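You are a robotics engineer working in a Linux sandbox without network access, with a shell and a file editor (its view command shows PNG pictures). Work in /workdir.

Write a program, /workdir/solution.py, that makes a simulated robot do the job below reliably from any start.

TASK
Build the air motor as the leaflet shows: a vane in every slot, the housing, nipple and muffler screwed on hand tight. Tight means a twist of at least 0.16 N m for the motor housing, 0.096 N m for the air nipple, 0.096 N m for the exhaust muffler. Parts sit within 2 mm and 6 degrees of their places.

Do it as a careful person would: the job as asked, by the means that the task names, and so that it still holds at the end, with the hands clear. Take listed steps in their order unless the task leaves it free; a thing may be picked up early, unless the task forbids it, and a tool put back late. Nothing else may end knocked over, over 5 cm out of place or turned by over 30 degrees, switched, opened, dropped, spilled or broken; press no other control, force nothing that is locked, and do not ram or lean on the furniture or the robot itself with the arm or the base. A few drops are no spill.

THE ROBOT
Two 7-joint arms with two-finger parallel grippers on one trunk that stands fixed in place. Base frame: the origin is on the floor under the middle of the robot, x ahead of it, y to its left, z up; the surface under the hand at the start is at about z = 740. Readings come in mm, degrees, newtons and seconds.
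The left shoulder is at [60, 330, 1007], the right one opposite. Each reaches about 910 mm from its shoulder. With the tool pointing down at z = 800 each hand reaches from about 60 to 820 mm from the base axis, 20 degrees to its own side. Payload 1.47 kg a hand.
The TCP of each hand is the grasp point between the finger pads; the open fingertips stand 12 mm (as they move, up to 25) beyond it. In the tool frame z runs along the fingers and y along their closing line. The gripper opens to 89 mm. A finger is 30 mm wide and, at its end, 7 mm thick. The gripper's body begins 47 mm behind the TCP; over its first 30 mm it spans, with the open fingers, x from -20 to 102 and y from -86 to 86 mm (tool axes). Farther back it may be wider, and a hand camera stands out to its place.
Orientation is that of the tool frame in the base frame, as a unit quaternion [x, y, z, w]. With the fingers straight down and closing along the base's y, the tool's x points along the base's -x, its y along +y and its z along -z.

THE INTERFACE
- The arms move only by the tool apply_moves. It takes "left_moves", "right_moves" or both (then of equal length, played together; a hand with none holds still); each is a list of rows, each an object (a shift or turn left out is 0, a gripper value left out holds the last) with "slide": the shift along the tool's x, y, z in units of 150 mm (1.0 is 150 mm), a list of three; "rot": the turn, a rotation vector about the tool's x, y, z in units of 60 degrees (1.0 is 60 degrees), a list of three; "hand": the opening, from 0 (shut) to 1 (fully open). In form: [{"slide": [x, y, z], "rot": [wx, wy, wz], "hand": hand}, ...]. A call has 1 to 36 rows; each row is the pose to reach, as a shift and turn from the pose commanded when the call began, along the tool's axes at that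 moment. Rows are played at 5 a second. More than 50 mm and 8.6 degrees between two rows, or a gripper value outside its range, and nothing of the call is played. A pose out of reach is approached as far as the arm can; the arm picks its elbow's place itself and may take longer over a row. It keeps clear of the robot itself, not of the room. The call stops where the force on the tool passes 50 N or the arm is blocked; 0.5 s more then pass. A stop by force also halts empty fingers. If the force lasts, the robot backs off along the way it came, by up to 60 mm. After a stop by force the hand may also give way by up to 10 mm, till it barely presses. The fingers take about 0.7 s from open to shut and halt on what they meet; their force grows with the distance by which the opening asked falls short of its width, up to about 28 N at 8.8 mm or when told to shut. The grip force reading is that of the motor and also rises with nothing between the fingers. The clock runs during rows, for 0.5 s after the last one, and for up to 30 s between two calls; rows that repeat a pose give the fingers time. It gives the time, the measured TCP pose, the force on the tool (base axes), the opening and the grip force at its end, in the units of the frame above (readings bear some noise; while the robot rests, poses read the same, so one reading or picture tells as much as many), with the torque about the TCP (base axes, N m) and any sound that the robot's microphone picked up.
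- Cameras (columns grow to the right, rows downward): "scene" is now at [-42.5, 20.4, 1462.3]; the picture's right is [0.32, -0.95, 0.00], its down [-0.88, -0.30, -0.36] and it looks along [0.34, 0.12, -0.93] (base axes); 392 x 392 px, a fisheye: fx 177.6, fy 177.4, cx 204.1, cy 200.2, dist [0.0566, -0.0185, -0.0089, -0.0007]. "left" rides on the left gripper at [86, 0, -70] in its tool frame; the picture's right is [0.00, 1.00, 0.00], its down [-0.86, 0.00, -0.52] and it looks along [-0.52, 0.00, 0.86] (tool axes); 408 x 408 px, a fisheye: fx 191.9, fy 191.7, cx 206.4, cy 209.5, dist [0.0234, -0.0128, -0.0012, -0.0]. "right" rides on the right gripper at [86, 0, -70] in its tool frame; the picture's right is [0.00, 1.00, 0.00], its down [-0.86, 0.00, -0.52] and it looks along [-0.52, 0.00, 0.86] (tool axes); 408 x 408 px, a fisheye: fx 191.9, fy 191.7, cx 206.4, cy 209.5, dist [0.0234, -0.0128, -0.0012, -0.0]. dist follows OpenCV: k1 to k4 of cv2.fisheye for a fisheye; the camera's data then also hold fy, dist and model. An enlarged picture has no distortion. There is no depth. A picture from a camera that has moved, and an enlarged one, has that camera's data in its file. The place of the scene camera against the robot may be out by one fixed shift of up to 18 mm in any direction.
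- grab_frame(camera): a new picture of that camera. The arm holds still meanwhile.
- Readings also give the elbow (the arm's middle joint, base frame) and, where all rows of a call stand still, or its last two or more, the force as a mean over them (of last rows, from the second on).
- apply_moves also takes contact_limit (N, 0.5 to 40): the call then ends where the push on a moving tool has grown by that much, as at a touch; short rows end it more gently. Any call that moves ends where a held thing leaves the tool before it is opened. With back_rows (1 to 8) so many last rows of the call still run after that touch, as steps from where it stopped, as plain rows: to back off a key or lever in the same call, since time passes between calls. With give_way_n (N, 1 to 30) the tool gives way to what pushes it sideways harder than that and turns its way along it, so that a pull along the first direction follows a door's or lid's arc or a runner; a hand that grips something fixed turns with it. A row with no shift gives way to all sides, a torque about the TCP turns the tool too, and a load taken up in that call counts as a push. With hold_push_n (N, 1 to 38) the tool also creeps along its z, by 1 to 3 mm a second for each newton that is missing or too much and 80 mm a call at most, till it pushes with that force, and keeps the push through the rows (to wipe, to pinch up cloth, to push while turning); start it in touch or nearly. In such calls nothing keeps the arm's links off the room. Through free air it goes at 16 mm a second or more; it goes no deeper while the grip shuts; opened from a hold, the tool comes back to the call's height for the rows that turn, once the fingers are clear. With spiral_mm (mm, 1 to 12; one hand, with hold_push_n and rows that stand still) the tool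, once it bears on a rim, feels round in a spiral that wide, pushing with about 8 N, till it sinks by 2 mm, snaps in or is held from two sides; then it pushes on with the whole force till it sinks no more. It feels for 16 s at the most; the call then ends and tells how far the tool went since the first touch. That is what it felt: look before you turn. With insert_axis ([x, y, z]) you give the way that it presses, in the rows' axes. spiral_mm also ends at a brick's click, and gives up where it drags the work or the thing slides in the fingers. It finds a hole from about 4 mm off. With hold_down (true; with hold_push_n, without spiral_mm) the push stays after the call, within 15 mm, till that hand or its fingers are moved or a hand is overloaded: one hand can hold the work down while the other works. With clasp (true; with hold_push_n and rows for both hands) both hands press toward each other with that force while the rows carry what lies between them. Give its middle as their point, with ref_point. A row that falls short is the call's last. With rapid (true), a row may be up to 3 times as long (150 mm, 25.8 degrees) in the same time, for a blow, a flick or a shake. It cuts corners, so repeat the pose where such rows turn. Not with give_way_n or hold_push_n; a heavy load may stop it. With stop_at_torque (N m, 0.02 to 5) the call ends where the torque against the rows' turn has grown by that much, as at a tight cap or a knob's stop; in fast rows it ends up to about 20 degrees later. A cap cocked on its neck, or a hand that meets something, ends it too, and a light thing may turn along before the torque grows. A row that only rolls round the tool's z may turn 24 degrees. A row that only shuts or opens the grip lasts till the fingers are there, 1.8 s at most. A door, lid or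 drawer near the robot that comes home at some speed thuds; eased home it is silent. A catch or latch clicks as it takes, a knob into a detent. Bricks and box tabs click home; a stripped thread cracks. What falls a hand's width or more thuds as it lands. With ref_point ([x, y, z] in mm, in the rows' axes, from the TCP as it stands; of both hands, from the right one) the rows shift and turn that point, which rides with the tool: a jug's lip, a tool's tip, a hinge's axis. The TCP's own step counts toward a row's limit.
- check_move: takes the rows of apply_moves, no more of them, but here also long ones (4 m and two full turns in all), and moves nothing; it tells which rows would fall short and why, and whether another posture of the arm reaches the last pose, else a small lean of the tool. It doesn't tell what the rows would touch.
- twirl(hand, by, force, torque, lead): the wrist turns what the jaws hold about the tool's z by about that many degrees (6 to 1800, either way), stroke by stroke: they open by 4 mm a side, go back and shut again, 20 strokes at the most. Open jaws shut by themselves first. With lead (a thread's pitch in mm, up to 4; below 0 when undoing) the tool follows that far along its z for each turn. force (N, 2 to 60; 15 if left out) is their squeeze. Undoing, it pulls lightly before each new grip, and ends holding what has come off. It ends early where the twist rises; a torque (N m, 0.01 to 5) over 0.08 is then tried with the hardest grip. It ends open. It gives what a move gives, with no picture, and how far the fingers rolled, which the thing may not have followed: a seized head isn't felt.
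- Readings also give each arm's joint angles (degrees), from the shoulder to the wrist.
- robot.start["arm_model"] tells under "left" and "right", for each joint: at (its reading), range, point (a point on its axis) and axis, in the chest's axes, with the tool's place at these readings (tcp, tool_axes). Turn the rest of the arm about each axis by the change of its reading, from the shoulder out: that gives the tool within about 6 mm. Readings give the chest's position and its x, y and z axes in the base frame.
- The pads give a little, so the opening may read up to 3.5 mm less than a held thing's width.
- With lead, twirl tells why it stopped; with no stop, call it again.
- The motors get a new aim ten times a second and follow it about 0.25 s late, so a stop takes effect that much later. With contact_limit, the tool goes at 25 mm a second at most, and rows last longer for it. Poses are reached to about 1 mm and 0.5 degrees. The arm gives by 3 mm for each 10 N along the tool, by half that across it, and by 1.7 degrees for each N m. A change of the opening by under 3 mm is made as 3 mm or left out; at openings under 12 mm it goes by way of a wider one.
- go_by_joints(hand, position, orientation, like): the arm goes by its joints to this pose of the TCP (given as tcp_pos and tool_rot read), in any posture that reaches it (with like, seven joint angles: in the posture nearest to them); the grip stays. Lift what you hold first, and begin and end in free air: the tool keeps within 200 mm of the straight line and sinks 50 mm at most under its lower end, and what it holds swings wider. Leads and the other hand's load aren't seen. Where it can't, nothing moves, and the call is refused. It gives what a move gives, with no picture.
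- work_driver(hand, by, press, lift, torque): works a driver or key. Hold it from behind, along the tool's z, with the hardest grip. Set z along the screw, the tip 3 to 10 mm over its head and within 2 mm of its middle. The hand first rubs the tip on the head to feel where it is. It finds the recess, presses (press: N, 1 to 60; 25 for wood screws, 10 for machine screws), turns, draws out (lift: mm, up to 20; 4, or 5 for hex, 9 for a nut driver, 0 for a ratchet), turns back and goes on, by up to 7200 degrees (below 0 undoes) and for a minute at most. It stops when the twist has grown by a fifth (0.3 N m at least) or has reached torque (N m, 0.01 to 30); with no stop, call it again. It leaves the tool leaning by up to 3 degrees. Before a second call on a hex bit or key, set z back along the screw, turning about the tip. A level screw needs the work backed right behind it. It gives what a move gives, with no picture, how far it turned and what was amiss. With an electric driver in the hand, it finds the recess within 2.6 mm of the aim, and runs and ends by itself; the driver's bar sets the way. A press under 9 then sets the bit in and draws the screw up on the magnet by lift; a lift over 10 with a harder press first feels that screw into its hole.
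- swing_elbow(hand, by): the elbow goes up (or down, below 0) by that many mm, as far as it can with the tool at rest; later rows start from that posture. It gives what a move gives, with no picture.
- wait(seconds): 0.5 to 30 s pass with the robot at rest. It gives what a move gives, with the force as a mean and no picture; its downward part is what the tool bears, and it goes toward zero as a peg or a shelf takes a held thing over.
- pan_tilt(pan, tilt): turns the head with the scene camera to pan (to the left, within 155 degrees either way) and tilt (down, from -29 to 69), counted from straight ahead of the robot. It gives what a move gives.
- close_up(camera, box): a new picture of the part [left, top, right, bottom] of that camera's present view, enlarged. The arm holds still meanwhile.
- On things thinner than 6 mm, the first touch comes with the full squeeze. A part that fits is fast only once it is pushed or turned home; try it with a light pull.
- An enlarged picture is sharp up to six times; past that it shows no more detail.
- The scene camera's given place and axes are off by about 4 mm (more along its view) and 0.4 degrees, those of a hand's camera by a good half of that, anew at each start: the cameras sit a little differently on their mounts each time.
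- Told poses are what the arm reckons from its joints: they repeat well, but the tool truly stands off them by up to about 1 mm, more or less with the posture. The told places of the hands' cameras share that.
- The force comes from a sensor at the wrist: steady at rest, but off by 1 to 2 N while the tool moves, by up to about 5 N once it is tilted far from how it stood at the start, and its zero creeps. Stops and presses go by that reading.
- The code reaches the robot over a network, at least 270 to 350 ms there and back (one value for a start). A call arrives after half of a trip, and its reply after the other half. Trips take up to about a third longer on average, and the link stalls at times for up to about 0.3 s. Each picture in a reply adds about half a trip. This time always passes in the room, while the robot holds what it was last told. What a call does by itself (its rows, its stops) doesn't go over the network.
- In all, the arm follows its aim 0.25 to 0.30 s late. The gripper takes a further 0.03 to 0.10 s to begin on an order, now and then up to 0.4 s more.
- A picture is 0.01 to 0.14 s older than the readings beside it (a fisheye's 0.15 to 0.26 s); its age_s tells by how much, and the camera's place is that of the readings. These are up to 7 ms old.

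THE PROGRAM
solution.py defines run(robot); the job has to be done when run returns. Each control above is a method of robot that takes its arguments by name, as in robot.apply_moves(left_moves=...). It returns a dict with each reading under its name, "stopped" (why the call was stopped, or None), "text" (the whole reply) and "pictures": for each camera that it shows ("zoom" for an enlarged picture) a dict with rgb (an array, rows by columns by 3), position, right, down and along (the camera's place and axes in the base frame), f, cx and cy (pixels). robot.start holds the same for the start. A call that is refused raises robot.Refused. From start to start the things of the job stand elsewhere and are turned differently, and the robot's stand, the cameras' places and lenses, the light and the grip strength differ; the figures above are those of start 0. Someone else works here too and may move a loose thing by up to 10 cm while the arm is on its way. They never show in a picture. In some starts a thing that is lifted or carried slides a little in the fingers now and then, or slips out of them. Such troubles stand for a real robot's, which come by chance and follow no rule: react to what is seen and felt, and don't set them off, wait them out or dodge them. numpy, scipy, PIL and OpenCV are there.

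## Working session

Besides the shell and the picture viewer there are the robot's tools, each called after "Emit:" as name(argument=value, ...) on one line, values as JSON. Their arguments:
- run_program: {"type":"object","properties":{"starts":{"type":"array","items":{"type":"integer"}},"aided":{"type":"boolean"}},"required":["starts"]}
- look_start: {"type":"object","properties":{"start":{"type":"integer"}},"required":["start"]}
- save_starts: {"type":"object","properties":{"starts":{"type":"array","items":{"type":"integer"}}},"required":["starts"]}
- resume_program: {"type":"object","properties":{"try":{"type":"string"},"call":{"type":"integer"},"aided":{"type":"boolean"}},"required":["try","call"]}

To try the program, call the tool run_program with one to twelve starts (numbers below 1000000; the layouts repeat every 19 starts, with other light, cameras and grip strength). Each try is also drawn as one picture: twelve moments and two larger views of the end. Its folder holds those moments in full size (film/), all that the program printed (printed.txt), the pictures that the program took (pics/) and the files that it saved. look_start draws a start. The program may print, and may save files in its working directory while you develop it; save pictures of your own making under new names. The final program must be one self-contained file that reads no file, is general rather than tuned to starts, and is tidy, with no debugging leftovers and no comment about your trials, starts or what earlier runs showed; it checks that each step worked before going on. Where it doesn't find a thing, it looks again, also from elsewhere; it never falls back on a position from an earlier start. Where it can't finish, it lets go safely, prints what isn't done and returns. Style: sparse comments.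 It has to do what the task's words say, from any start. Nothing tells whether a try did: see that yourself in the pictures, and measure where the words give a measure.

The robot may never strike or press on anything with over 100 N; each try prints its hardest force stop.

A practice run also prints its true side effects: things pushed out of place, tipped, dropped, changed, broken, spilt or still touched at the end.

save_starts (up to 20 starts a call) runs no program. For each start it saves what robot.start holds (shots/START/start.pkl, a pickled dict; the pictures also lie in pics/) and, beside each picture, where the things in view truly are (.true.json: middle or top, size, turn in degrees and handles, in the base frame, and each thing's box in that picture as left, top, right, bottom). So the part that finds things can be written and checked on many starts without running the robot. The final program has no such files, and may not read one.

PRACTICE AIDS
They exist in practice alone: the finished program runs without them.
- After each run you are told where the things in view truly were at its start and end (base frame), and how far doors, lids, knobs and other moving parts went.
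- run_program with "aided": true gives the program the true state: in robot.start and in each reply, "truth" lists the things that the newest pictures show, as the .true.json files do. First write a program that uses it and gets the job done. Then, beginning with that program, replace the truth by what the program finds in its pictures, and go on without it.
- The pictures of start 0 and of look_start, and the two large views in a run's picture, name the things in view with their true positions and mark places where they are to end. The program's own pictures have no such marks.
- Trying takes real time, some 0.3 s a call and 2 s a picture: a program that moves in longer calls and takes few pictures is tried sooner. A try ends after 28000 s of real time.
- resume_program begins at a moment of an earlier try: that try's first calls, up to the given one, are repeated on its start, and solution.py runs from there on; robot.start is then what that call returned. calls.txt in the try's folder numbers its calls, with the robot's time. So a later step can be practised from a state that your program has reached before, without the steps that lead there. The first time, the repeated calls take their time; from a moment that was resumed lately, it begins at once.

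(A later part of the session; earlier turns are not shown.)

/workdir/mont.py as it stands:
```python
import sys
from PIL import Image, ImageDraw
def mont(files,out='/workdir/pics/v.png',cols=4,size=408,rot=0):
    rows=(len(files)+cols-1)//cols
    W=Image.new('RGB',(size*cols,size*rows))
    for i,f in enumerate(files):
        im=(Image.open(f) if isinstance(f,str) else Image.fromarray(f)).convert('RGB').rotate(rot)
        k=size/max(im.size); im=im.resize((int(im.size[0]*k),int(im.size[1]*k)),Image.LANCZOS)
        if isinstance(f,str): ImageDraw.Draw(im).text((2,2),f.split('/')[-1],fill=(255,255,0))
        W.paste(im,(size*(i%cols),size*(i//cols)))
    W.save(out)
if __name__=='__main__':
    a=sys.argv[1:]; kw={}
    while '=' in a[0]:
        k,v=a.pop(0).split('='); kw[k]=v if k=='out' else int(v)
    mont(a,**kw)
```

```bash
cd /workdir && cat devrun.py dev.py devtools.py full.py ed.py; ls; ls runs | tail -30; cat runs/032_start53/log.txt | cut -c1-190 | sed -n 1,200p
```

```text
"""logging, state saving and resuming for practice runs (exec'd into the program's namespace)"""
import time,traceback
class Counting:
    def __init__(s,robot,n=0): s._r,s.n=robot,n; s.truth=None; s.start=robot.start; s.Refused=robot.Refused
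    def __getattr__(s,k):
        f=getattr(s._r,k)
        def g(**a):
            s.n+=1
            if DEV['cell'].link.reading['t']>DEV.get('cap',1e9): raise RuntimeError('time cap')
            cut=DEV.pop('inject',None) if k=='apply_moves' else None
            if cut:
                key=[x for x in a if x.endswith('_moves')][0]; rows=a[key][:cut+3]; w=DEV['cell'].link.reading[key[:-5]+'opening']
                for row in rows[cut:]: row['hand']=min(1,(w+12)/89)
                f(**{key:rows}); s.n+=1; r=dict(f(**{key:[{'hand':0}]*4})); r['stopped']='INJECTED drop'; log('INJECT',cut); return r
            r=f(**a); s.truth=r.get('truth',s.truth)
            extra=[l for l in r.get('text','').split('\n') if any(w in l.lower() for w in('sound','heard','thud','crack','click'))]
            if extra: log('SOUND',extra)
            if r.get('stopped') and 'changed by as much' not in r['stopped'] and 'the torque' not in r['stopped']: log('STOP',r['stopped'][:200])
            return r
        return g
DEV={}
LOG=open('log.txt','w')
def log(*a): print(f"[{DEV['robot'].n} {DEV['cell'].link.reading['t']:.0f}s]",*a,flush=True,file=LOG)
def note(kind,*a):
    if kind in('see','held','confirm'):
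        view,thing,T,score,others=a; n=DEV['robot'].n
        d=spot(T)-spot(thing.frame); r=turn_of(T@inv(thing.frame))
        if kind=='held': R=thing.carrier.tool[:3,:3]; d=(middle_of(thing.shape,T)-thing.middle)@R; r=r@R
        if kind=='see' and thing.carrier: d=spot(inv(thing.carrier.frame)@T)
        log(kind,thing.shape.name,f'{score:.2f}',show(T),'d',d,'r',r.round(1))
        Image.fromarray(draw(view,[(thing.shape,T)],2,others,f'{n} {kind} {thing.shape.name} {score:.2f}')).save(f'o{n:03d}.jpg',quality=88)
        DEV.setdefault('views',[]).append((n,kind,thing.shape.name,dump(view),thing.frame,T,[(s.name,S) for s,S in others],[(x.tool,x.opening) for x in DEV['cell'].arms]))
    elif kind=='inspect':
        views,thing,T,score,others=a; n=DEV['robot'].n
        log(kind,thing.shape.name,f'{score:.2f}',show(T),'seed',spot(thing.frame))
        Image.fromarray(np.hstack([draw(v,[(thing.shape,T)],1,others,f'{n} {kind} {score:.2f}') for v in views])).save(f'o{n:03d}.jpg',quality=88)
        DEV.setdefault('views',[]).append((n,kind,thing.shape.name,[dump(v) for v in views],thing.frame,T,[(shape_names().get(id(s)),S) for s,S in others],truth()))
    elif kind=='overview':
        view,thing=a; n=DEV['robot'].n; Image.fromarray(view.rgb).save(f'o{n:03d}.jpg',quality=88)
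        DEV.setdefault('views',[]).append((n,kind,thing.shape.name,dump(view),thing.frame,None,[(shape_names().get(id(s)),S) for s,S in DEV['cell'].others(thing)],truth()))
    elif kind in('down','grip','align','lower','touch'):
        arm,goal=a[:2]; st=DEV['cell'].link.reading.get('stopped')
        log(kind,'off',spot(arm.tool)-spot(goal),turn_of(arm.tool@inv(goal)).round(1),'F',arm.read('ft_force'),*[np.round(x,2) for x in a[2:]],st or '')
    elif kind=='STEP': DEV['done']=a[0]; log('=====',*a); save_state(DEV['cell'])
    elif kind=='TROUBLE': log('TROUBLE',*a); DEV['troubles']=DEV.get('troubles',0)+1
    else: log(kind,*[np.round(x,2) if isinstance(x,(float,np.ndarray)) else x for x in a])
def truth(): return DEV['robot'].truth
def shape_names(): return {id(v):k for k,v in globals().items() if isinstance(v,Shape)}
def save_state(cell,tag=''):
    N=shape_names(); n=DEV['robot'].n; objs=cell.things+cell.arms
    st=dict(n=n,done=DEV.get('done',0),bench=cell.bench,centre=cell.centre,start=DEV['start'],things=[(N[id(t.shape)],t.local,objs.index(t.carrier) if t.carrier else None,{k:v for k,v in vars(t).items() if k not in('shape','local','carrier','source')}|{'src':(objs.index(t.source[0]) if t.source[0] else None,t.source[1])}) for t in cell.things],mounts=[a.mount for a in cell.arms],mounted=[cell.things.index(t) for t in cell.mounted])
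    pickle.dump(st,open(f'state{n}.pkl','wb')); log('STATE',tag)
def begin(robot,cls,resume=None):
    st=pickle.load(open('/workdir/runs/'+resume,'rb')) if resume else None
    R=Counting(robot,st['n'] if st else 0); now=robot.start
    if st: R.start=st['start']
    DEV.update(robot=R,start={k:v for k,v in R.start.items() if k!='truth'}); cell=DEV['cell']=cls(R)
    if st:
        cell.link.reading=now; cell.bench=st['bench']; cell.centre=st.get('centre'); DEV['done']=st.get('done',0)
        cell.things=[Thing(globals()[n],L) for n,L,_,_ in st['things']]; objs=cell.things+cell.arms
        for t,(_,_,c,extra) in zip(cell.things,st['things']): t.carrier=objs[c] if c is not None else None; vars(t).update(extra)
        for t in cell.things:
            k,L=vars(t).pop('src',(None,t.local)); t.source=(objs[k] if k is not None else None,L)
        cell.mounted=[cell.things[k] for k in st['mounted']]
        for a,m in zip(cell.arms,st['mounts']): a.mount=m; a.calibrated=True
    return cell
def finish(): pickle.dump(DEV.get('views',[]),open('views.pkl','wb'))

def inject(plan):
    """plan: {shape name: [fraction of the first long carry, ...]}: opens the hand there, to practise the recovery"""
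    go=Arm.go
    def patched(arm,poses,opening=None):
        held=DEV['cell'].carried(arm)
        if held and len(poses)>8 and norm((spot(poses[-1])-spot(arm.tool))[:2])>40 and plan.get(held[0].shape.name):
            f=plan[held[0].shape.name].pop(0)
            if f is not None: DEV['inject']=max(1,min(32,int(f*len(poses))))
        go(arm,poses,opening)
    Arm.go=patched
"""development helpers: load src pieces into a namespace, draw fits"""
import glob,pickle,sys,os
def source():
    return ''.join(open(f).read() for f in sorted(glob.glob('/workdir/src/[a-z]_*.py')))
def load(ns):
    for f in sorted(glob.glob('/workdir/src/[a-z]_*.py')): exec(compile(open(f).read(),f,'exec'),ns)
    exec(compile(open('/workdir/devtools.py').read(),'devtools','exec'),ns)
def load_run(ns):
    load(ns); exec(compile(open('/workdir/devrun.py').read(),'devrun','exec'),ns)
import pickle
from PIL import Image
np.set_printoptions(precision=2,suppress=True,linewidth=200)
def show(T): return f'[{T[0,3]:.2f} {T[1,3]:.2f} {T[2,3]:.2f}] h{heading(T[:3,0]):.1f} z({np.degrees(T[0,2]):.1f},{np.degrees(T[1,2]):.1f})'
def draw(view,items,k=2,others=(),text=None):
    im=cv2.resize(view.rgb,None,fx=k,fy=k,interpolation=cv2.INTER_CUBIC)
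    for i,(shape,T) in enumerate(items):
        rows=view.edges(shape,T,[o for j,o in enumerate(items) if j!=i]+list(others))
        if not len(rows): continue
        P,uv,n=view.trace(rows,T); off,ok=view.nearest_edges(uv,n,2)
        for p,o,e in zip(uv,ok,off):
            cv2.circle(im,tuple(((p+.5)*k*16-8).astype(int).tolist()),14,(0,255,0) if o and abs(e)<1 else (255,0,255),-1,cv2.LINE_AA,4)
    if text: cv2.putText(im,text,(4,12*k),0,.4*k,(255,255,0),1,cv2.LINE_AA)
    return im
def dump(view): return (dict(rgb=view.rgb,f=view.f,cx=view.centre[0],cy=view.centre[1]),view.camera,[f.astype(np.float32) for f in view.fingers])
def tune(build,p,groups,free,reaches=(3,2,1,.6,.4)):
    """groups: list of [views,T,spread,others]; fits params and the poses jointly"""
    from scipy.optimize import least_squares
    p=dict(p)
    for reach in reaches:
        M=[]; s=build(p)
        for gi,g in enumerate(groups):
            for v in g[0]:
                eye=apply(inv(g[1]),spot(v.camera)); allr=s.outline(eye); vis=v.edges(s,g[1],g[3])
                keep={r.tobytes() for r in vis}; idx=np.array([i for i,r in enumerate(allr) if r.tobytes() in keep],int)
                if len(idx)<5: continue
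                P,uv,n=v.trace(allr[idx],g[1]); w=max(2,reach*v.scale(spot(g[1]))); off,ok=v.nearest_edges(uv,n,w)
                base=allr[idx][ok][:,:3]; dP=[]
                for k in free:
                    for h in(1e-4,-1e-4):
                        o=build({**p,k:p[k]+h}).outline(eye)
                        if len(o)==len(allr): break
                    dP.append((o[idx][ok][:,:3]-base)/h)
                M.append((gi,v,base,np.array(dP).reshape(len(free),-1,3),(uv+n*off[:,None])[ok],n[ok],w/3))
        def poses(x): return [pose(spot(g[1])+d[:3],(turn(d[3:])@g[1])[:3,:3]) for g,d in zip(groups,x[len(free):].reshape(-1,6))]
        def res(x):
            T=poses(x); o=[]
            for gi,v,base,dP,e,n,w in M:
                r=((v.project(apply(T[gi],base+np.tensordot(x[:len(free)],dP,1)))-e)*n).sum(1)
                o.append(np.sign(r)*w*np.sqrt(np.log1p((r/w)**2)))
            return np.concatenate(o+[x[:len(free)]/3]+[3*d/np.array(g[2]) for g,d in zip(groups,x[len(free):].reshape(-1,6))])
        x=least_squares(res,np.zeros(len(free)+6*len(groups)),max_nfev=10).x
        for k,d in zip(free,x): p[k]+=d
        for g,T in zip(groups,poses(x)): g[1]=T
    print({k:round(float(v),2) for k,v in p.items()})
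    return p
def note(*a,**k): pass
import sys; sys.path.insert(0,'/workdir')
import dev; dev.load_run(globals())
def run(robot):
    c=begin(robot,Job,None)
    DEV['cap']=2600
    try: c.build()
    except Exception: traceback.print_exc(file=LOG); print('CRASH')
    print('steps',DEV.get('done'),'troubles',DEV.get('troubles',0))
    finish()
def sub(p,a,b):
    p='/workdir/src/'+p; s=open(p).read(); assert s.count(a)==1,(p,s.count(a),a); open(p,'w').write(s.replace(a,b))
def cut(p,start,end,new):
    p='/workdir/src/'+p; s=open(p).read(); a=s.index(start); b=s.index(end,a) if end else len(s); open(p,'w').write(s[:a]+new+s[b:])
__pycache__
cal.py
dev.py
devrun.py
devtools.py
ed.py
fake.py
full.py
kin.py
layouts.py
lib0.py
lint.py
mont.py
old
par.sh
pics
runs
seats.py
shots
solution.py
src
start0
t1.py
t10.py
t11.py
t12.py
t13.py
t14.py
t15.py
t16.py
t17.py
t18.py
t19.py
t2.py
t20.py
t21.py
t22.py
t23.py
t3.py
t4.py
t5.py
t6.py
t7.py
t8.py
t9.py
026_start36
026_start37
026_start38
027_start16
027_start17
027_start18
028_start17
028_start36
028_start55
028_start74
029_start39
029_start40
029_start41
029_start42
029_start43
029_start44
029_start45
029_start48
030_start48
031_start40
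032_start46
032_start47
032_start49
032_start50
032_start51
032_start52
032_start53
032_start54
032_start60
032_start67
[0 0s] ===== 0 finding the parts
[0 0s] STATE 
[24 41s] confirm housing 0.74 [505.09 -270.75 739.99] h0.7 z(-0.0,-0.0) d [0. 0. 0.] r [ 0. -0.  0.]
[25 41s] confirm muffler 0.51 [700.55 -124.96 750.49] h-2.6 z(-2.6,-56.9) d [0. 0. 0.] r [0. 0. 0.]
[34 56s] inspect muffler 0.54 [700.07 -125.12 750.26] h-3.2 z(-3.3,-56.9) seed [ 699.59 -124.93  750.4 ]
[36 63s] confirm nipple 0.19 [596.86 -297.04 748.52] h-83.2 z(-56.9,-6.8) d [0. 0. 0.] r [ 0. -0.  0.]
[37 63s] confirm nipple 0.05 [691.19 -253.56 749.42] h-77.4 z(-55.6,-13.7) d [0. 0. 0.] r [-0. -0. -0.]
[41 72s] confirm end plate 0.89 [450.45 127.45 739.96] h40.5 z(-0.0,0.0) d [0. 0. 0.] r [0. 0. 0.]
[42 72s] confirm liner 0.12 [489.75 -5.81 739.99] h-5.9 z(0.1,-0.1) d [0. 0. 0.] r [ 0.  0. -0.]
[43 72s] confirm rotor 0.78 [499.20 -7.22 740.00] h48.7 z(0.0,0.0) d [0. 0. 0.] r [-0.  0.  0.]
[44 72s] confirm nipple 0.53 [564.65 -297.56 748.50] h3.9 z(3.9,-57.2) d [0. 0. 0.] r [-0. -0.  0.]
[49 88s] confirm liner 0.91 [568.44 510.46 740.02] h177.7 z(0.0,0.0) d [0. 0. 0.] r [-0. -0.  0.]
[49 88s] ===== 1 first bearing
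[49 88s] STATE 
[49 88s] plan bearing right [630.21 -133.51 793.01] h-90.0 z(-0.0,0.0) [621.60 81.47 800.02] h-90.2 z(-0.0,0.0)
[53 101s] see bearing 0.86 [629.82 -134.11 763.96] h0.2 z(0.0,0.0) d [-0.4  41.9  23.97] r [-0.   0.   0.2]
[56 108s] touch off [ 0.98  0.11 -0.31] [-0.1  0.1  0. ] F [-0.1  0.   0.8] stopped in row 8 (right hand): the force on the tool changed by as much as was asked; the commanded pose now lies 
[60 114s] down off [-0.22 -0.09  0.03] [ 0.4 -0.1  0. ] F [-0.1  0.2  0. ] 
[62 116s] grip off [-0.22  0.11  0.23] [-0.2 -0.   0. ] F [ 0.  -0.2  0.3] 26.0 
[65 125s] slid 0.81 0.81
[65 125s] held bearing 0.81 [621.44 81.11 822.58] h179.6 z(-0.4,-0.1) d [ 0.02 -0.04 -0.03] r [-0.1 -0.  -0. ]
[66 125s] see manifold 0.85 [620.12 78.77 739.50] h90.0 z(-0.0,0.0) d [-1.48 -2.7  -0.5 ] r [-0.  -0.   0.2]
[66 125s] align off [1.11 2.25 1.08] [ 0.1 -0.4 -0.4] F [-0.1  0.  -0.2] 2.67 
[69 130s] slid 0.7 0.7
[69 130s] held bearing 0.70 [619.99 79.23 778.41] h-179.9 z(0.1,-0.1) d [ 0.02  0.   -0.02] r [ 0. -0.  0.]
[70 130s] see manifold 0.83 [619.97 78.97 739.50] h90.0 z(0.0,0.0) d [-0.15  0.2  -0.  ] r [0. 0. 0.]
[70 130s] align off [ 0.05  0.2  -0.09] [0.1 0.1 0. ] F [ 0.2  0.1 -0.3] 0.25 
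[71 134s] lower off [0.15 0.2  1.01] [ 0. -0.  0.] F [-0.4 -0.4  2. ] 30.01 
[76 141s] see manifold 0.84 [620.04 78.92 739.52] h90.0 z(0.0,0.0) d [ 0.07 -0.05  0.02] r [-0. -0. -0.]
[78 148s] down off [ 0.75 -0.54  0.23] [ 0.1 -0.3 -0.2] F [-0.2 -0.3  0.8] stopped in row 18 (right hand): the force on the tool changed by as much as was asked; the commanded pose now lies 
[80 150s] see manifold 0.84 [620.03 78.90 739.42] h90.0 z(0.0,0.0) d [-0.01 -0.02 -0.1 ] r [-0. -0.  0.]
[81 150s] see bearing 0.85 [620.06 79.51 766.18] h-180.0 z(0.2,-0.5) d [ 0.6  -0.03 26.76] r [ 0.5  0.2 -0. ]
[81 150s] SEAT bearing 26.76 26.0
[81 150s] ===== 2 liner
[81 150s] STATE 
[81 150s] plan liner left [568.45 510.48 777.43] h162.7 z(-0.0,-0.0) [620.03 78.94 810.83] h75.0 z(-0.0,-0.0)
[86 168s] see liner 0.84 [569.40 508.44 740.08] h178.6 z(-0.1,0.0) d [ 0.95 -2.02  0.06] r [-0.  -0.1  0.8]
[88 172s] down off [0.03 0.04 0.11] [-0.2 -0.1 -0.1] F [-0.6  0.3  0.8] 
[89 174s] grip off [0.13 0.24 0.31] [-0.1 -0.2 -0.1] F [-0.2  0.1  0.7] 57.2 
[92 181s] slid 0.79 0.79
[92 181s] held liner 0.79 [620.95 79.02 820.05] h89.9 z(-0.1,0.2) d [ 0.39 -0.02 -0.07] r [-0.1 -0.1  0.3]
[93 181s] see manifold 0.85 [619.82 79.90 739.73] h89.9 z(0.0,0.1) d [-0.21  1.    0.31] r [-0.   0.  -0.1]
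[93 181s] align off [ 1.05 -0.9  -1.69] [-0.1 -0.1 -0.1] F [ 0.   0.1 -2. ] 1.47 
[96 185s] slid 0.78 0.78
[96 185s] held liner 0.78 [619.81 80.13 819.98] h89.8 z(0.2,0.0) d [ 0.02 -0.01 -0.04] r [-0.1  0.   0.1]
[97 185s] see manifold 0.88 [620.03 80.08 740.19] h89.9 z(-0.0,0.1) d [0.21 0.18 0.46] r [ 0. -0.  0.]
[97 185s] align off [-0.05 -0.04 -0.01] [ 0.   0.2 -0.2] F [-0.1  0.3 -2.1] 0.21 
[98 190s] lower off [ 0.44 -0.19  2.19] [ 0.   0.1 -0.2] F [-0.4  0.3  1.7] 34.19 
[101 194s] see manifold 0.90 [620.15 79.99 740.29] h89.9 z(-0.0,0.1) d [ 0.12 -0.09  0.1 ] r [-0. -0. -0.]
[102 194s] see liner 0.82 [620.53 79.78 774.20] h89.6 z(-0.2,0.1) d [-0.25 -0.4  33.9 ] r [-0.  -0.1 -0.3]
[102 194s] SEAT liner 33.9 34.0
[102 194s] ===== 3 rotor
[102 194s] STATE 
[102 194s] plan rotor left [499.21 -7.21 819.01] h-116.3 z(-0.0,-0.0) [620.10 80.14 845.90] h-120.1 z(0.0,-0.1)
[105 204s] see rotor 0.01 [496.92 -3.75 740.00] h52.7 z(-0.0,0.0) d [-2.28  3.47  0.  ] r [-0. -0.  4.]
[105 204s] TROUBLE the rotor is not where it was
[112 216s] confirm rotor 0.50 [528.31 92.19 756.55] h-71.8 z(-52.5,-21.7) d [12.83  8.47 16.55] r [ 65.  -74.4 -27.7]
< truncated lines 281-285 >
... 0.62 [518.47 -247.57 817.52] h-0.0 z(-0.0,-34.6) d [-37.01  32.71  77.52] r [37.1 -0.   0. ]
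[126 263s] inspect rotor 0.21 [487.86 -269.52 827.88] h83.2 z(56.3,-8.1) seed [ 518.47 -247.57  817.52]
[136 286s] inspect rotor 0.41 [609.58 42.50 781.06] h0.2 z(0.2,-57.3) seed [603.66  40.66 776.19]
[141 303s] confirm rotor 0.54 [555.62 72.31 761.65] h-126.4 z(-48.4,29.1) d [ 41.34 -10.51  21.65] r [  27.3 -104.6  -65.4]
[142 303s] confirm rotor 0.30 [570.10 11.09 774.46] h-109.0 z(-49.6,1.0) d [70.89 18.31 34.46] r [  58.  -108.9  -34.8]
[143 303s] confirm rotor 0.59 [617.68 4.84 810.33] h-165.5 z(-14.4,55.5) d [ 43.4  -55.97  70.33] r [ -14.9 -108.3 -100.9]
[144 303s] confirm rotor 0.61 [613.76 41.08 777.53] h0.5 z(0.5,-57.3) d [ 5.48 32.27 37.53] r [90.6  0.5  0.3]
[145 303s] confirm rotor 0.38 [471.24 -183.90 747.86] h15.7 z(12.0,-43.2) d [18.96 43.29  7.86] r [51.1  6.8 14.8]
[146 303s] confirm rotor 0.35 [618.80 -194.28 767.98] h87.0 z(38.7,-5.8) d [-49.47  18.9   27.98] r [37.9 28.6 84.4]
[156 352s] inspect rotor 0.40 [610.68 42.45 781.66] h0.2 z(0.2,-57.3) seed [613.76  41.08 777.53]
[165 371s] inspect rotor 0.29 [609.72 9.04 780.28] h-179.5 z(-1.1,57.1) seed [617.68   4.84 810.33]
[170 386s] confirm rotor 0.63 [343.72 -151.66 791.24] h69.8 z(47.8,-0.1) d [-39.45 -16.84  51.24] r [122.7  65.7  66. ]
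[171 386s] confirm rotor 0.45 [558.33 -286.63 760.65] h97.3 z(56.9,4.1) d [-6.84 10.18 20.65] r [85.9 52.4 97.9]
[172 386s] confirm rotor 0.48 [677.90 -233.63 750.51] h94.1 z(50.8,2.6) d [-9.27  9.18 10.51] r [49.1 49.5 84.9]
[173 386s] confirm rotor 0.55 [672.49 -355.69 749.72] h20.4 z(-0.1,-43.8) d [-2.67 33.13  9.72] r [ 48.6 -13.1  28. ]
[182 420s] inspect rotor 0.19 [320.00 -162.09 762.79] h94.6 z(57.0,4.8) seed [ 343.72 -151.66  791.24]
[191 439s] inspect rotor 0.15 [665.72 -424.45 761.15] h179.5 z(-0.0,56.6) seed [ 672.49 -355.69  749.72]
[195 450s] confirm rotor 0.70 [511.97 77.53 732.53] h166.4 z(4.9,16.8) d [ -3.94 -10.34  -7.47] r [  4.2  25.6 164.7]
[196 450s] confirm rotor 0.12 [512.68 58.05 762.48] h-3.1 z(-7.2,-56.4) d [13.48 65.27 22.48] r [ 78.8 -26.3  18.4]
[197 450s] confirm rotor 0.49 [537.99 74.04 775.21] h86.3 z(57.1,-3.7) d [-55.1  -17.63  27.21] r [68.8 64.  68.2]
[198 450s] confirm rotor 0.52 [695.35 -89.76 782.10] h-100.1 z(-54.7,-0.2) d [ 9.44 -9.63 42.1 ] r [ 54.2 -96.5 -39.6]
[199 450s] confirm rotor 0.50 [438.68 -226.14 798.12] h74.4 z(55.2,-15.5) d [-37.23 -18.02  58.12] r [75.1 57.  58. ]
[200 450s] confirm rotor 0.47 [558.13 -266.77 758.52] h93.2 z(57.1,2.9) d [ -5.78 -10.64  18.52] r [66.9 67.  75.7]
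[204 491s] TROUBLE the right arm fell short of its aim
[208 495s] confirm rotor 0.53 [560.92 59.73 768.20] h52.1 z(44.2,-34.2) d [-18.84  34.71  28.2 ] r [71.2 35.3 43.5]
[209 495s] confirm rotor 0.17 [562.95 18.54 781.81] h-81.0 z(-54.2,-8.7) d [63.74 25.75 41.81] r [ 86.  -73.9 -54.4]
[210 495s] confirm rotor 0.66 [513.84 71.81 740.44] h167.8 z(4.2,24.6) d [ -1.92 -11.21   0.44] r [  2.3  37.7 163.6]
[211 495s] confirm rotor 0.57 [327.27 -28.39 771.69] h77.9 z(53.5,-0.2) d [-44.5    8.59  31.69] r [109.8  62.5  75.4]
[212 495s] confirm rotor 0.35 [512.56 -224.14 841.80] h-55.4 z(-30.1,-37.4) d [ 52.8    6.84 101.8 ] r [102.4 -68.4  -5.9]
[213 495s] confirm rotor 0.61 [518.78 -246.44 818.75] h-0.1 z(-0.3,-34.7) d [-36.98  34.54  78.75] r [37.3 -0.3 -0.1]
[223 556s] inspect rotor 0.73 [514.29 74.45 740.91] h168.1 z(3.6,23.1) seed [513.84  71.81 740.44]
[223 556s] plan rotor left [519.20 106.28 813.06] h110.0 z(-3.6,-23.1) [620.10 80.14 845.90] h104.9 z(0.0,-0.1)
[226 576s] see rotor 0.89 [514.17 72.14 740.91] h168.2 z(3.8,23.4) d [-0.11 -2.31 -0.  ] r [-0.3  0.3  0.1]
[228 581s] down off [ 0.45 -0.06  0.05] [ 0.2 -0.  -0.1] F [0.1 0.8 1.3] 
[229 582s] grip off [ 0.35 -0.06  0.25] [ 0.2 -0.1 -0.2] F [-0.3  0.5  1.6] 9.6 
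[232 590s] slid 0.76 0.77
[232 590s] held rotor 0.76 [619.57 79.13 822.01] h75.1 z(-0.5,-0.3) d [-0.37  0.01 -0.05] r [ 0.1  0.7 -0. ]
[233 590s] see manifold 0.28 [619.30 87.32 740.74] h95.4 z(-0.0,0.1) d [-0.85  7.33  0.44] r [0.  0.  5.5]
[233 590s] TROUBLE the manifold is not where it was
[243 627s] slid 0.2 0.35
[243 627s] held rotor 0.35 [614.11 83.64 817.97] h-164.2 z(-0.6,1.0) d [-0.46 -0.22  3.46] r [ 0.3 -1.3 -0.7]
[244 627s] see manifold 0.58 [614.54 86.51 740.39] h90.2 z(-0.0,0.0) d [ 0.78 -0.25  0.39] r [-0.  -0.   0.1]
[244 627s] align off [-1.32  0.13 -4.44] [-1.  -0.6  0.6] F [-0.4  0.1 -2.1] 1.43 
[247 632s] slid 0.32 0.73
[247 632s] held rotor 0.73 [614.22 86.30 811.79] h-163.0 z(0.5,-1.4) d [2.67 0.08 4.  ] r [-0.2  2.  -1.7]
[248 632s] see manifold 0.56 [614.39 86.59 740.42] h90.2 z(-0.0,-0.0) d [-0.14  0.08  0.03] r [ 0.  -0.  -0.1]
[248 632s] align off [ 0.68 -0.81  3.91] [1.4 0.5 1.8] F [-0.1  0.1  8.5] 1.26 
[250 635s] see manifold 0.56 [614.33 86.87 740.45] h90.3 z(-0.0,-0.0) d [-0.07  0.28  0.04] r [ 0.  -0.   0.1]
[250 635s] align off [ 1.46 -1.26  3.67] [-0.1 -0.1 -0.5] F [ 0.7  0.2 13.2] 2.14 
[252 637s] see manifold 0.60 [614.39 86.58 740.24] h90.2 z(-0.0,-0.0) d [ 0.06 -0.29 -0.21] r [-0.   0.  -0.1]
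[252 637s] align off [-0.12  0.42  2.39] [ 0. -0. -0.] F [-0.2  0.9 17.1] 0.46 
[253 639s] lower off [ 0.48 -1.71 42.59] [-0.   0.1 -0. ] F [ 0.   0.1 -2.3] 67.19 stopped in row 2 (left hand): the force on the tool changed by as much as was asked; the commanded pose now
[255 643s] lower off [ 0.88 -1.71 41.39] [-0.1  0.  -0. ] F [ 0.2 -0.1 -1.2] 65.99 stopped in row 4 (left hand): the force on the tool changed by as much as was asked; the commanded pose now
[257 645s] slid 0.39 0.52
[257 645s] held rotor 0.52 [616.15 81.69 814.59] h-164.2 z(-0.4,1.0) d [-3.33 -0.05 -0.9 ] r [ 0.3 -0.9 -0.5]
[258 645s] see manifold 0.59 [614.54 86.40 740.30] h90.2 z(-0.0,-0.0) d [ 0.16 -0.18  0.06] r [-0.  0. -0.]
[258 645s] align off [ 1.09 -1.67  6.85] [-1.  -0.3  0.6] F [-0.1  0.1 -2.7] 3.56 
[260 648s] see manifold 0.55 [614.42 86.83 740.58] h90.2 z(-0.0,-0.0) d [-0.13  0.43  0.27] r [-0. -0.  0.]
[260 648s] align off [ 0.13  0.25 -0.53] [ 0.1 -0.3  0. ] F [-0.1  0.2 -2. ] 0.78 
[261 650s] lower off [-0.18 -1.26 41.47] [0.1 0.1 0. ] F [-1.1  0.2 -2. ] 66.07 stopped in row 4 (left hand): the force on the tool changed by as much as was asked; the commanded pose now li
[263 655s] lower off [ 0.52 -1.56 35.47] [ 0.1 -0.2  0.2] F [-0.2 -0.1 -1.3] 60.08 stopped in row 7 (left hand): the force on the tool changed by as much as was asked; the commanded pose now
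[265 659s] lower off [ 0.12 -1.36 34.77] [-0.   0.4 -0.3] F [-0.5  0.5 -0.6] 59.37 stopped in row 3 (left hand): the force on the tool changed by as much as was asked; the commanded pose now
[267 661s] slid 0.69 0.76
[267 661s] held rotor 0.76 [612.14 87.13 810.05] h-164.0 z(1.2,-1.9) d [ 1.57  0.07 -1.87] r [-0.2  2.3 -0.6]
[268 661s] see manifold 0.61 [614.55 86.78 740.94] h90.3 z(-0.0,-0.0) d [ 0.13 -0.05  0.36] r [ 0.  -0.   0.1]
[268 661s] align off [-1.1  -0.33  1.71] [1.9 1.2 0.7] F [-0.2  0.  -2.6] 3.72 
[270 663s] see manifold 0.58 [614.31 86.44 740.89] h90.2 z(-0.0,-0.0) d [-0.24 -0.34 -0.05] r [-0. -0. -0.]
[270 663s] align off [-0.25 -0.22  0.86] [ 0.2 -0.2  0.2] F [-0.7  0.5 -0.1] 0.14 
[271 666s] lower off [ 0.24 -2.12 43.66] [-0.  -0.2  0.2] F [-0.4 -0.1 -0.7] 68.27 stopped in row 4 (left hand): the force on the tool changed by as much as was asked; the commanded pose now
[273 670s] lower off [ 0.64 -1.92 43.66] [ 0.   0.1 -0.3] F [ 0.2  0.1 -0.3] 68.26 stopped in row 4 (left hand): the force on the tool changed by as much as was asked; the commanded pose now
[275 671s] slid 0.73 0.73
[275 671s] held rotor 0.73 [613.12 85.60 809.25] h-164.7 z(-0.1,-0.3) d [-0.08  0.16  0.  ] r [-0.3  0.1  0.1]
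[276 671s] see manifold 0.59 [614.25 86.45 741.07] h90.2 z(-0.0,0.0) d [-0.06  0.01  0.18] r [-0. -0.  0.]
[276 671s] align off [-0.81 -0.31  0.79] [ 0.3 -0.1  0.1] F [-0.2  0.2  0.1] 0.65 
[277 675s] lower off [-0.12 -1.61 43.39] [-0.2 -0.   0.1] F [-0.3  0.2 -1.3] 67.99 stopped in row 4 (left hand): the force on the tool changed by as much as was asked; the commanded pose now
[279 679s] lower off [-0.12 -1.41 43.39] [0.1 0.5 0.2] F [-0.2  0.6  0.1] 67.98 stopped in row 4 (left hand): the force on the tool changed by as much as was asked; the commanded pose now li
[281 680s] slid 0.72 0.73
[281 680s] held rotor 0.72 [614.42 85.11 809.15] h-165.3 z(-0.0,0.1) d [-0.03  0.01  0.01] r [-0.1 -0.   0.1]
[282 680s] see manifold 0.59 [613.79 86.75 740.99] h90.2 z(-0.0,0.0) d [-0.45  0.3  -0.08] r [-0.  0.  0.]
[282 680s] align off [ 0.09 -0.56  0.76] [-0.  -0.  -0.5] F [-0.9  0.2  0.3] 0.64 
[283 683s] lower off [ 0.58 -1.74 43.56] [-0. -0. -0.] F [-0.5  0.5 -0.9] 68.16 stopped in row 4 (left hand): the force on the tool changed by as much as was asked; the commanded pose now li
[285 688s] lower off [-0.22 -1.14 43.36] [-0.2 -0.3 -0.1] F [ 0.  -0.2 -0.6] 67.97 stopped in row 4 (left hand): the force on the tool changed by as much as was asked; the commanded pose now
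[287 689s] slid 0.73 0.73
[287 689s] held rotor 0.73 [613.60 85.74 808.84] h-164.8 z(0.1,-0.4) d [-0.03 -0.   -0.  ] r [-0.   0.1  0. ]
[288 689s] see manifold 0.60 [614.58 86.45 740.85] h90.3 z(-0.0,0.0) d [ 0.79 -0.3  -0.14] r [-0.   0.   0.1]
[288 689s] align off [-0.32  0.54  0.6 ] [ 0.5  0.1 -0.2] F [0.6 0.7 0.4] 1.28 
[290 692s] see manifold 0.58 [614.34 86.30 740.76] h90.3 z(-0.0,0.0) d [-0.24 -0.15 -0.09] r [-0.  -0.  -0.1]
[290 692s] align off [-0.34  0.48  0.69] [ 0.5  0.1 -0.1] F [0.5 0.7 0.8] 1.25 
[292 694s] see manifold 0.59 [614.36 86.71 740.88] h90.2 z(-0.0,0.0) d [0.02 0.41 0.12] r [-0. -0. -0.]
[292 694s] align off [-0.14 -0.65  0.67] [ 0.3  0.2 -0.1] F [0.  1.  0.9] 0.53 
[293 696s] lower off [ 0.25 -2.51 43.47] [-0.   0.2 -0.1] F [-0.3  0.2 -0.7] 68.07 stopped in row 4 (left hand): the force on the tool changed by as much as was asked; the commanded pose now
[295 701s] lower off [ 0.55 -2.01 43.37] [-0.  -0.2  0. ] F [ 0.5  0.  -0.7] 67.98 stopped in row 4 (left hand): the force on the tool changed by as much as was asked; the commanded pose now
[297 702s] slid 0.74 0.74
[297 702s] held rotor 0.74 [613.48 85.76 808.87] h-164.8 z(0.9,-1.1) d [ 0.57  0.   -0.03] r [-0.1  1.6  0.1]
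[298 702s] see manifold 0.59 [614.26 86.58 740.79] h90.3 z(-0.0,0.1) d [-0.1  -0.14 -0.09] r [-0.  -0.   0.1]
[298 702s] align off [-0.4   0.01  0.72] [ 1.1  0.9 -0.1] F [-0.3  0.   0.3] 2.37 
[300 705s] see manifold 0.58 [614.28 86.84 740.60] h90.2 z(-0.0,0.0) d [ 0.02  0.27 -0.19] r [ 0.  -0.  -0.1]
[300 705s] align off [-0.89  0.28  0.81] [ 0.2  0.  -0. ] F [-0.4  0.   0.8] 1.12 
[301 707s] lower off [ 0.19 -1.79 43.81] [ 0.2  0.  -0. ] F [ 0.2  0.2 -0.9] 68.4 stopped in row 3 (left hand): the force on the tool changed by as much as was asked; the commanded pose now 
[303 711s] lower off [-0.01 -1.69 43.71] [ 0.2  0.  -0. ] F [-0.3  0.4 -0.4] 68.3 stopped in row 3 (left hand): the force on the tool changed by as much as was asked; the commanded pose now 
[305 713s] slid 0.73 0.73
[305 713s] held rotor 0.73 [611.63 87.74 808.04] h-164.9 z(1.4,-1.2) d [ 0.64 -0.04 -0.05] r [0.  2.  0.1]
[306 713s] see manifold 0.61 [614.46 86.70 740.57] h90.2 z(-0.0,0.0) d [ 0.18 -0.14 -0.03] r [ 0. -0. -0.]
[306 713s] align off [ 0.29 -0.27  0.13] [ 1.2  1.5 -0.1] F [-0.1  0.2 -2.2] 2.36 
[308 716s] see manifold 0.59 [614.01 86.29 740.45] h90.2 z(-0.1,-0.0) d [-0.45 -0.42 -0.12] r [ 0. -0.  0.]
[308 716s] align off [ 0.05  0.92 -0.45] [-0.2  0.4  0.4] F [-0.6  0.3 -2.3] 0.73 
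[309 719s] lower off [ 0.52 -1.59 36.55] [-0.2 -0.2 -0.1] F [ 0.3  0.2 -1.3] 61.17 stopped in row 8 (left hand): the force on the tool changed by as much as was asked; the commanded pose now
[311 723s] lower off [-0.48 -0.79 36.55] [-0.2  0.1 -0.1] F [-0.5  0.4 -0.3] 61.16 stopped in row 4 (left hand): the force on the tool changed by as much as was asked; the commanded pose now
[313 724s] slid 0.73 0.76
[313 724s] held rotor 0.73 [612.12 85.40 807.76] h-164.4 z(2.5,-2.3) d [ 1.12 -0.04 -0.11] r [ 0.2  3.4 -0. ]
[314 724s] see manifold 0.61 [614.44 86.51 740.29] h90.2 z(-0.1,-0.1) d [ 0.42  0.23 -0.16] r [ 0.1 -0.  -0. ]
[314 724s] align off [ 0.11 -1.27  0.21] [2.3 2.6 0.4] F [-0.9  0.6 -2.4] 4.15 
[316 727s] see manifold 0.58 [614.55 86.71 740.70] h90.3 z(-0.1,-0.1) d [0.11 0.2  0.41] r [ 0.  -0.   0.1]
[316 727s] align off [-0.16 -0.29 -0.3 ] [ 0.2 -0.2  0.3] F [-0.6  0.9 -2. ] 0.12 
[317 730s] lower off [-0.22 -1.86 36.6 ] [ 0.2 -0.2  0.3] F [-0.3  0.4 -1.3] 61.2 stopped in row 7 (left hand): the force on the tool changed by as much as was asked; the commanded pose now 
[319 734s] lower off [-0.22 -1.46 36.5 ] [ 0.2  0.1 -0.2] F [-1.1  1.3  0.2] 61.08 stopped in row 4 (left hand): the force on the tool changed by as much as was asked; the commanded pose now
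[321 736s] slid 0.74 0.75
[321 736s] held rotor 0.74 [611.04 88.32 807.92] h-164.3 z(2.0,-2.1) d [ 0.96 -0.01 -0.12] r [-0.   3.  -0.1]
[322 736s] see manifold 0.61 [614.06 86.65 740.92] h90.3 z(-0.1,-0.1) d [-0.49 -0.06  0.22] r [ 0.  0. -0.]
[322 736s] align off [ 1.5  -1.19 -0.19] [2.  2.1 0.4] F [-0.4  0.4 -2.2] 2.29 
[324 739s] see manifold 0.58 [614.09 86.71 741.04] h90.2 z(-0.1,-0.1) d [0.03 0.05 0.12] r [-0.  0. -0.]
[324 739s] align off [ 0.47 -0.08  0.09] [0.  0.2 0.1] F [-0.1  0.5 -2.1] 0.21 
[325 742s] lower off [-0.19 -1.64 35.98] [-0.2  0.   0. ] F [-0.3  0.6 -1.2] 60.6 stopped in row 8 (left hand): the force on the tool changed by as much as was asked; the commanded pose now 
[327 747s] lower off [-0.19 -1.44 35.88] [-0.2  0.2  0. ] F [0.4 0.  0.3] 60.49 stopped in row 4 (left hand): the force on the tool changed by as much as was asked; the commanded pose now li
[329 750s] slid 0.83 0.85
[329 750s] held rotor 0.83 [490.04 23.37 774.01] h-166.4 z(0.9,-1.7) d [ 0.41  0.09 -0.09] r [-0.3  1.5  0. ]
[331 756s] lower off [-0.21  0.45  2.89] [-0.1 -0.2 -0.1] F [-0.4  0.8 -1.3] -1.09 stopped in row 13 (left hand): the force on the tool changed by as much as was asked; the commanded pose no
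[333 760s] TROUBLE the rotor does not go in
[338 770s] confirm rotor 0.97 [490.29 23.08 736.09] h-166.4 z(0.2,-0.3) d [ 1.94  0.05 -3.91] r [  -0.2    0.5 -166.4]
[347 789s] inspect rotor 0.84 [490.49 22.64 740.83] h73.9 z(-0.1,-0.4) seed [490.29  23.08 736.09]
[347 789s] plan rotor left [490.49 22.64 819.01] h-91.1 z(0.0,0.0) [613.92 86.56 846.65] h-89.8 z(0.1,0.1)
[350 806s] see rotor 0.81 [490.40 22.82 739.99] h73.4 z(0.0,-0.0) d [-0.08  0.18 -0.01] r [ 0.   0.  -0.5]
[352 810s] down off [ 0.17 -0.    0.  ] [-0.  -0.2  0.1] F [-0.3  0.4  0.6] 
[353 812s] grip off [ 0.27 -0.    0.2 ] [-0.  -0.2  0.1] F [-0.2  0.3  0.6] 9.6 
[356 819s] slid 0.78 0.79
[356 819s] held rotor 0.78 [614.47 84.44 822.94] h-179.5 z(-0.4,0.0) d [ 0.17 -0.   -0.05] r [-0.2  0.1 -0.5]
[357 819s] see manifold 0.47 [613.72 86.33 740.51] h90.1 z(-0.1,-0.1) d [-0.36 -0.38 -0.54] r [-0.  -0.  -0.1]
[357 819s] align off [ 0.56 -0.23  0.44] [-0.1 -0.2  0.4] F [-0.4  0.2 -2.3] 0.95 
[359 822s] slid 0.78 0.79
```

```bash
cd /workdir && ls runs/032_start53 | grep -v '^o[0-9]' | head -40; ls runs/032_start53/film; sed -n 105,245p runs/032_start53/calls.txt | cut -c1-220; cat runs/032_start53/printed.txt | head
```

```text
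calls.txt
film
film.png
log.txt
pics
printed.txt
solution.py
state0.pkl
state102.pkl
state49.pkl
state81.pkl
views.pkl
00_0s.png
01_37s.png
02_89s.png
03_134s.png
04_195s.png
05_339s.png
06_478s.png
07_751s.png
08_891s.png
09_1041s.png
10_1287s.png
11_1477s.png
105 204.6 s close_up
106 206.1 s apply_moves
107 207.3 s apply_moves
108 211.6 s apply_moves
109 212.7 s apply_moves
110 216.1 s apply_moves
111 216.4 s close_up
112 217.1 s close_up
113 222.8 s close_up
114 228.2 s close_up
115 234.2 s close_up
116 240.2 s close_up
117 245.9 s close_up
118 252.5 s apply_moves
119 255.4 s apply_moves
120 255.7 s close_up
121 257.0 s apply_moves
122 259.0 s apply_moves
123 259.4 s close_up
124 260.7 s apply_moves
125 263.3 s apply_moves
126 263.6 s close_up
127 273.4 s apply_moves
128 274.5 s apply_moves
129 278.2 s apply_moves
130 278.5 s close_up
131 279.8 s apply_moves
132 281.8 s apply_moves
133 282.2 s close_up
134 283.5 s apply_moves
135 285.9 s apply_moves
136 286.3 s close_up
137 298.2 s apply_moves
138 299.3 s apply_moves
139 302.6 s apply_moves
140 302.9 s close_up
141 303.6 s close_up
142 309.5 s close_up
143 315.1 s close_up
144 320.7 s close_up
145 326.0 s close_up
146 331.0 s close_up
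147 339.5 s apply_moves
148 340.6 s apply_moves
149 344.2 s apply_moves
150 344.6 s close_up
151 345.8 s apply_moves
152 347.9 s apply_moves
153 348.2 s close_up
154 349.5 s apply_moves
155 352.0 s apply_moves
156 352.3 s close_up
157 361.1 s apply_moves
158 363.1 s apply_moves
159 363.5 s close_up
160 364.7 s apply_moves
161 366.7 s apply_moves
162 367.0 s close_up
163 368.3 s apply_moves
164 370.8 s apply_moves
165 371.1 s close_up
166 381.8 s apply_moves
167 382.9 s apply_moves
168 386.0 s apply_moves
169 386.4 s close_up
170 387.0 s close_up
171 392.6 s close_up
172 398.2 s close_up
173 403.7 s close_up
174 410.0 s apply_moves
175 412.5 s apply_moves
176 412.8 s close_up
177 414.1 s apply_moves
178 416.1 s apply_moves
179 416.5 s close_up
180 417.8 s apply_moves
181 420.2 s apply_moves
182 420.6 s close_up
183 428.1 s apply_moves
184 431.0 s apply_moves
185 431.4 s close_up
186 432.6 s apply_moves
187 434.7 s apply_moves
188 435.0 s close_up
189 436.2 s apply_moves
190 438.8 s apply_moves
191 439.1 s close_up
192 446.3 s apply_moves
193 450.0 s apply_moves
194 450.3 s close_up
195 451.0 s close_up
196 456.3 s close_up
197 461.7 s close_up
198 467.2 s close_up
199 472.7 s close_up
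200 478.2 s close_up
201 487.4 s apply_moves
202 488.4 s apply_moves
203 489.5 s apply_moves
204 491.0 s go_by_joints
205 492.1 s apply_moves
206 495.4 s apply_moves
207 495.7 s close_up
208 496.5 s close_up
209 503.3 s close_up
210 510.5 s close_up
211 518.3 s close_up
212 525.7 s close_up
213 533.3 s close_up
214 543.9 s apply_moves
215 545.0 s apply_moves
216 548.3 s apply_moves
217 548.6 s close_up
218 549.9 s apply_moves
219 551.9 s apply_moves
220 552.3 s close_up
221 553.5 s apply_moves
222 556.0 s apply_moves
223 556.3 s close_up
224 568.7 s apply_moves
225 576.0 s apply_moves
226 576.3 s close_up
227 577.9 s apply_moves
228 580.9 s apply_moves
229 582.2 s apply_moves
230 583.8 s apply_moves
231 589.7 s apply_moves
232 590.0 s close_up
233 590.7 s close_up
234 592.3 s apply_moves
235 597.1 s apply_moves
236 597.5 s close_up
237 607.1 s apply_moves
238 608.2 s apply_moves
239 612.3 s apply_moves
240 612.6 s close_up
241 619.5 s apply_moves
242 627.2 s apply_moves
243 627.5 s close_up
244 628.2 s close_up
245 629.9 s apply_moves
Not done: rotor and all after it (the manifold is not where it was).
steps 3 troubles 12
```

```bash
cd /workdir && python3 mont.py cols=3 size=560 runs/032_start53/film/04_195s.png runs/032_start53/film/05_339s.png runs/032_start53/film/06_478s.png runs/032_start53/film/07_751s.png runs/032_start53/o233.jpg runs/032_start53/o111.jpg; ls runs/032_start53/pics | head -80 | tr '\n' ' '
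```

```text
000_left.json 000_left.png 000_right.json 000_right.png 000_scene.json 000_scene.png 012_zoom.json 012_zoom.png 013_zoom.json 013_zoom.png 014_zoom.json 014_zoom.png 018_zoom.json 018_zoom.png 023_zoom.json 023_zoom.png 024_zoom.json 024_zoom.png 026_zoom.json 026_zoom.png 029_zoom.json 029_zoom.png 030_zoom.json 030_zoom.png 032_zoom.json 032_zoom.png 036_zoom.json 036_zoom.png 040_zoom.json 040_zoom.png 043_zoom.json 043_zoom.png 046_zoom.json 046_zoom.png 047_zoom.json 047_zoom.png 051_zoom.json 051_zoom.png 052_zoom.json 052_zoom.png 053_zoom.json 053_zoom.png 054_zoom.json 054_zoom.png 056_zoom.json 056_zoom.png 061_zoom.json 061_zoom.png 062_zoom.json 062_zoom.png 069_zoom.json 069_zoom.png 084_zoom.json 084_zoom.png 085_zoom.json 085_zoom.png 088_zoom.json 088_zoom.png 089_zoom.json 089_zoom.png 096_zoom.json 096_zoom.png 102_zoom.json 102_zoom.png 103_zoom.json 103_zoom.png 109_zoom.json 109_zoom.png 116_zoom.json 116_zoom.png 117_zoom.json 117_zoom.png 120_zoom.json 120_zoom.png 122_zoom.json 122_zoom.png 126_zoom.json 126_zoom.png 127_zoom.json 127_zoom.png 
```

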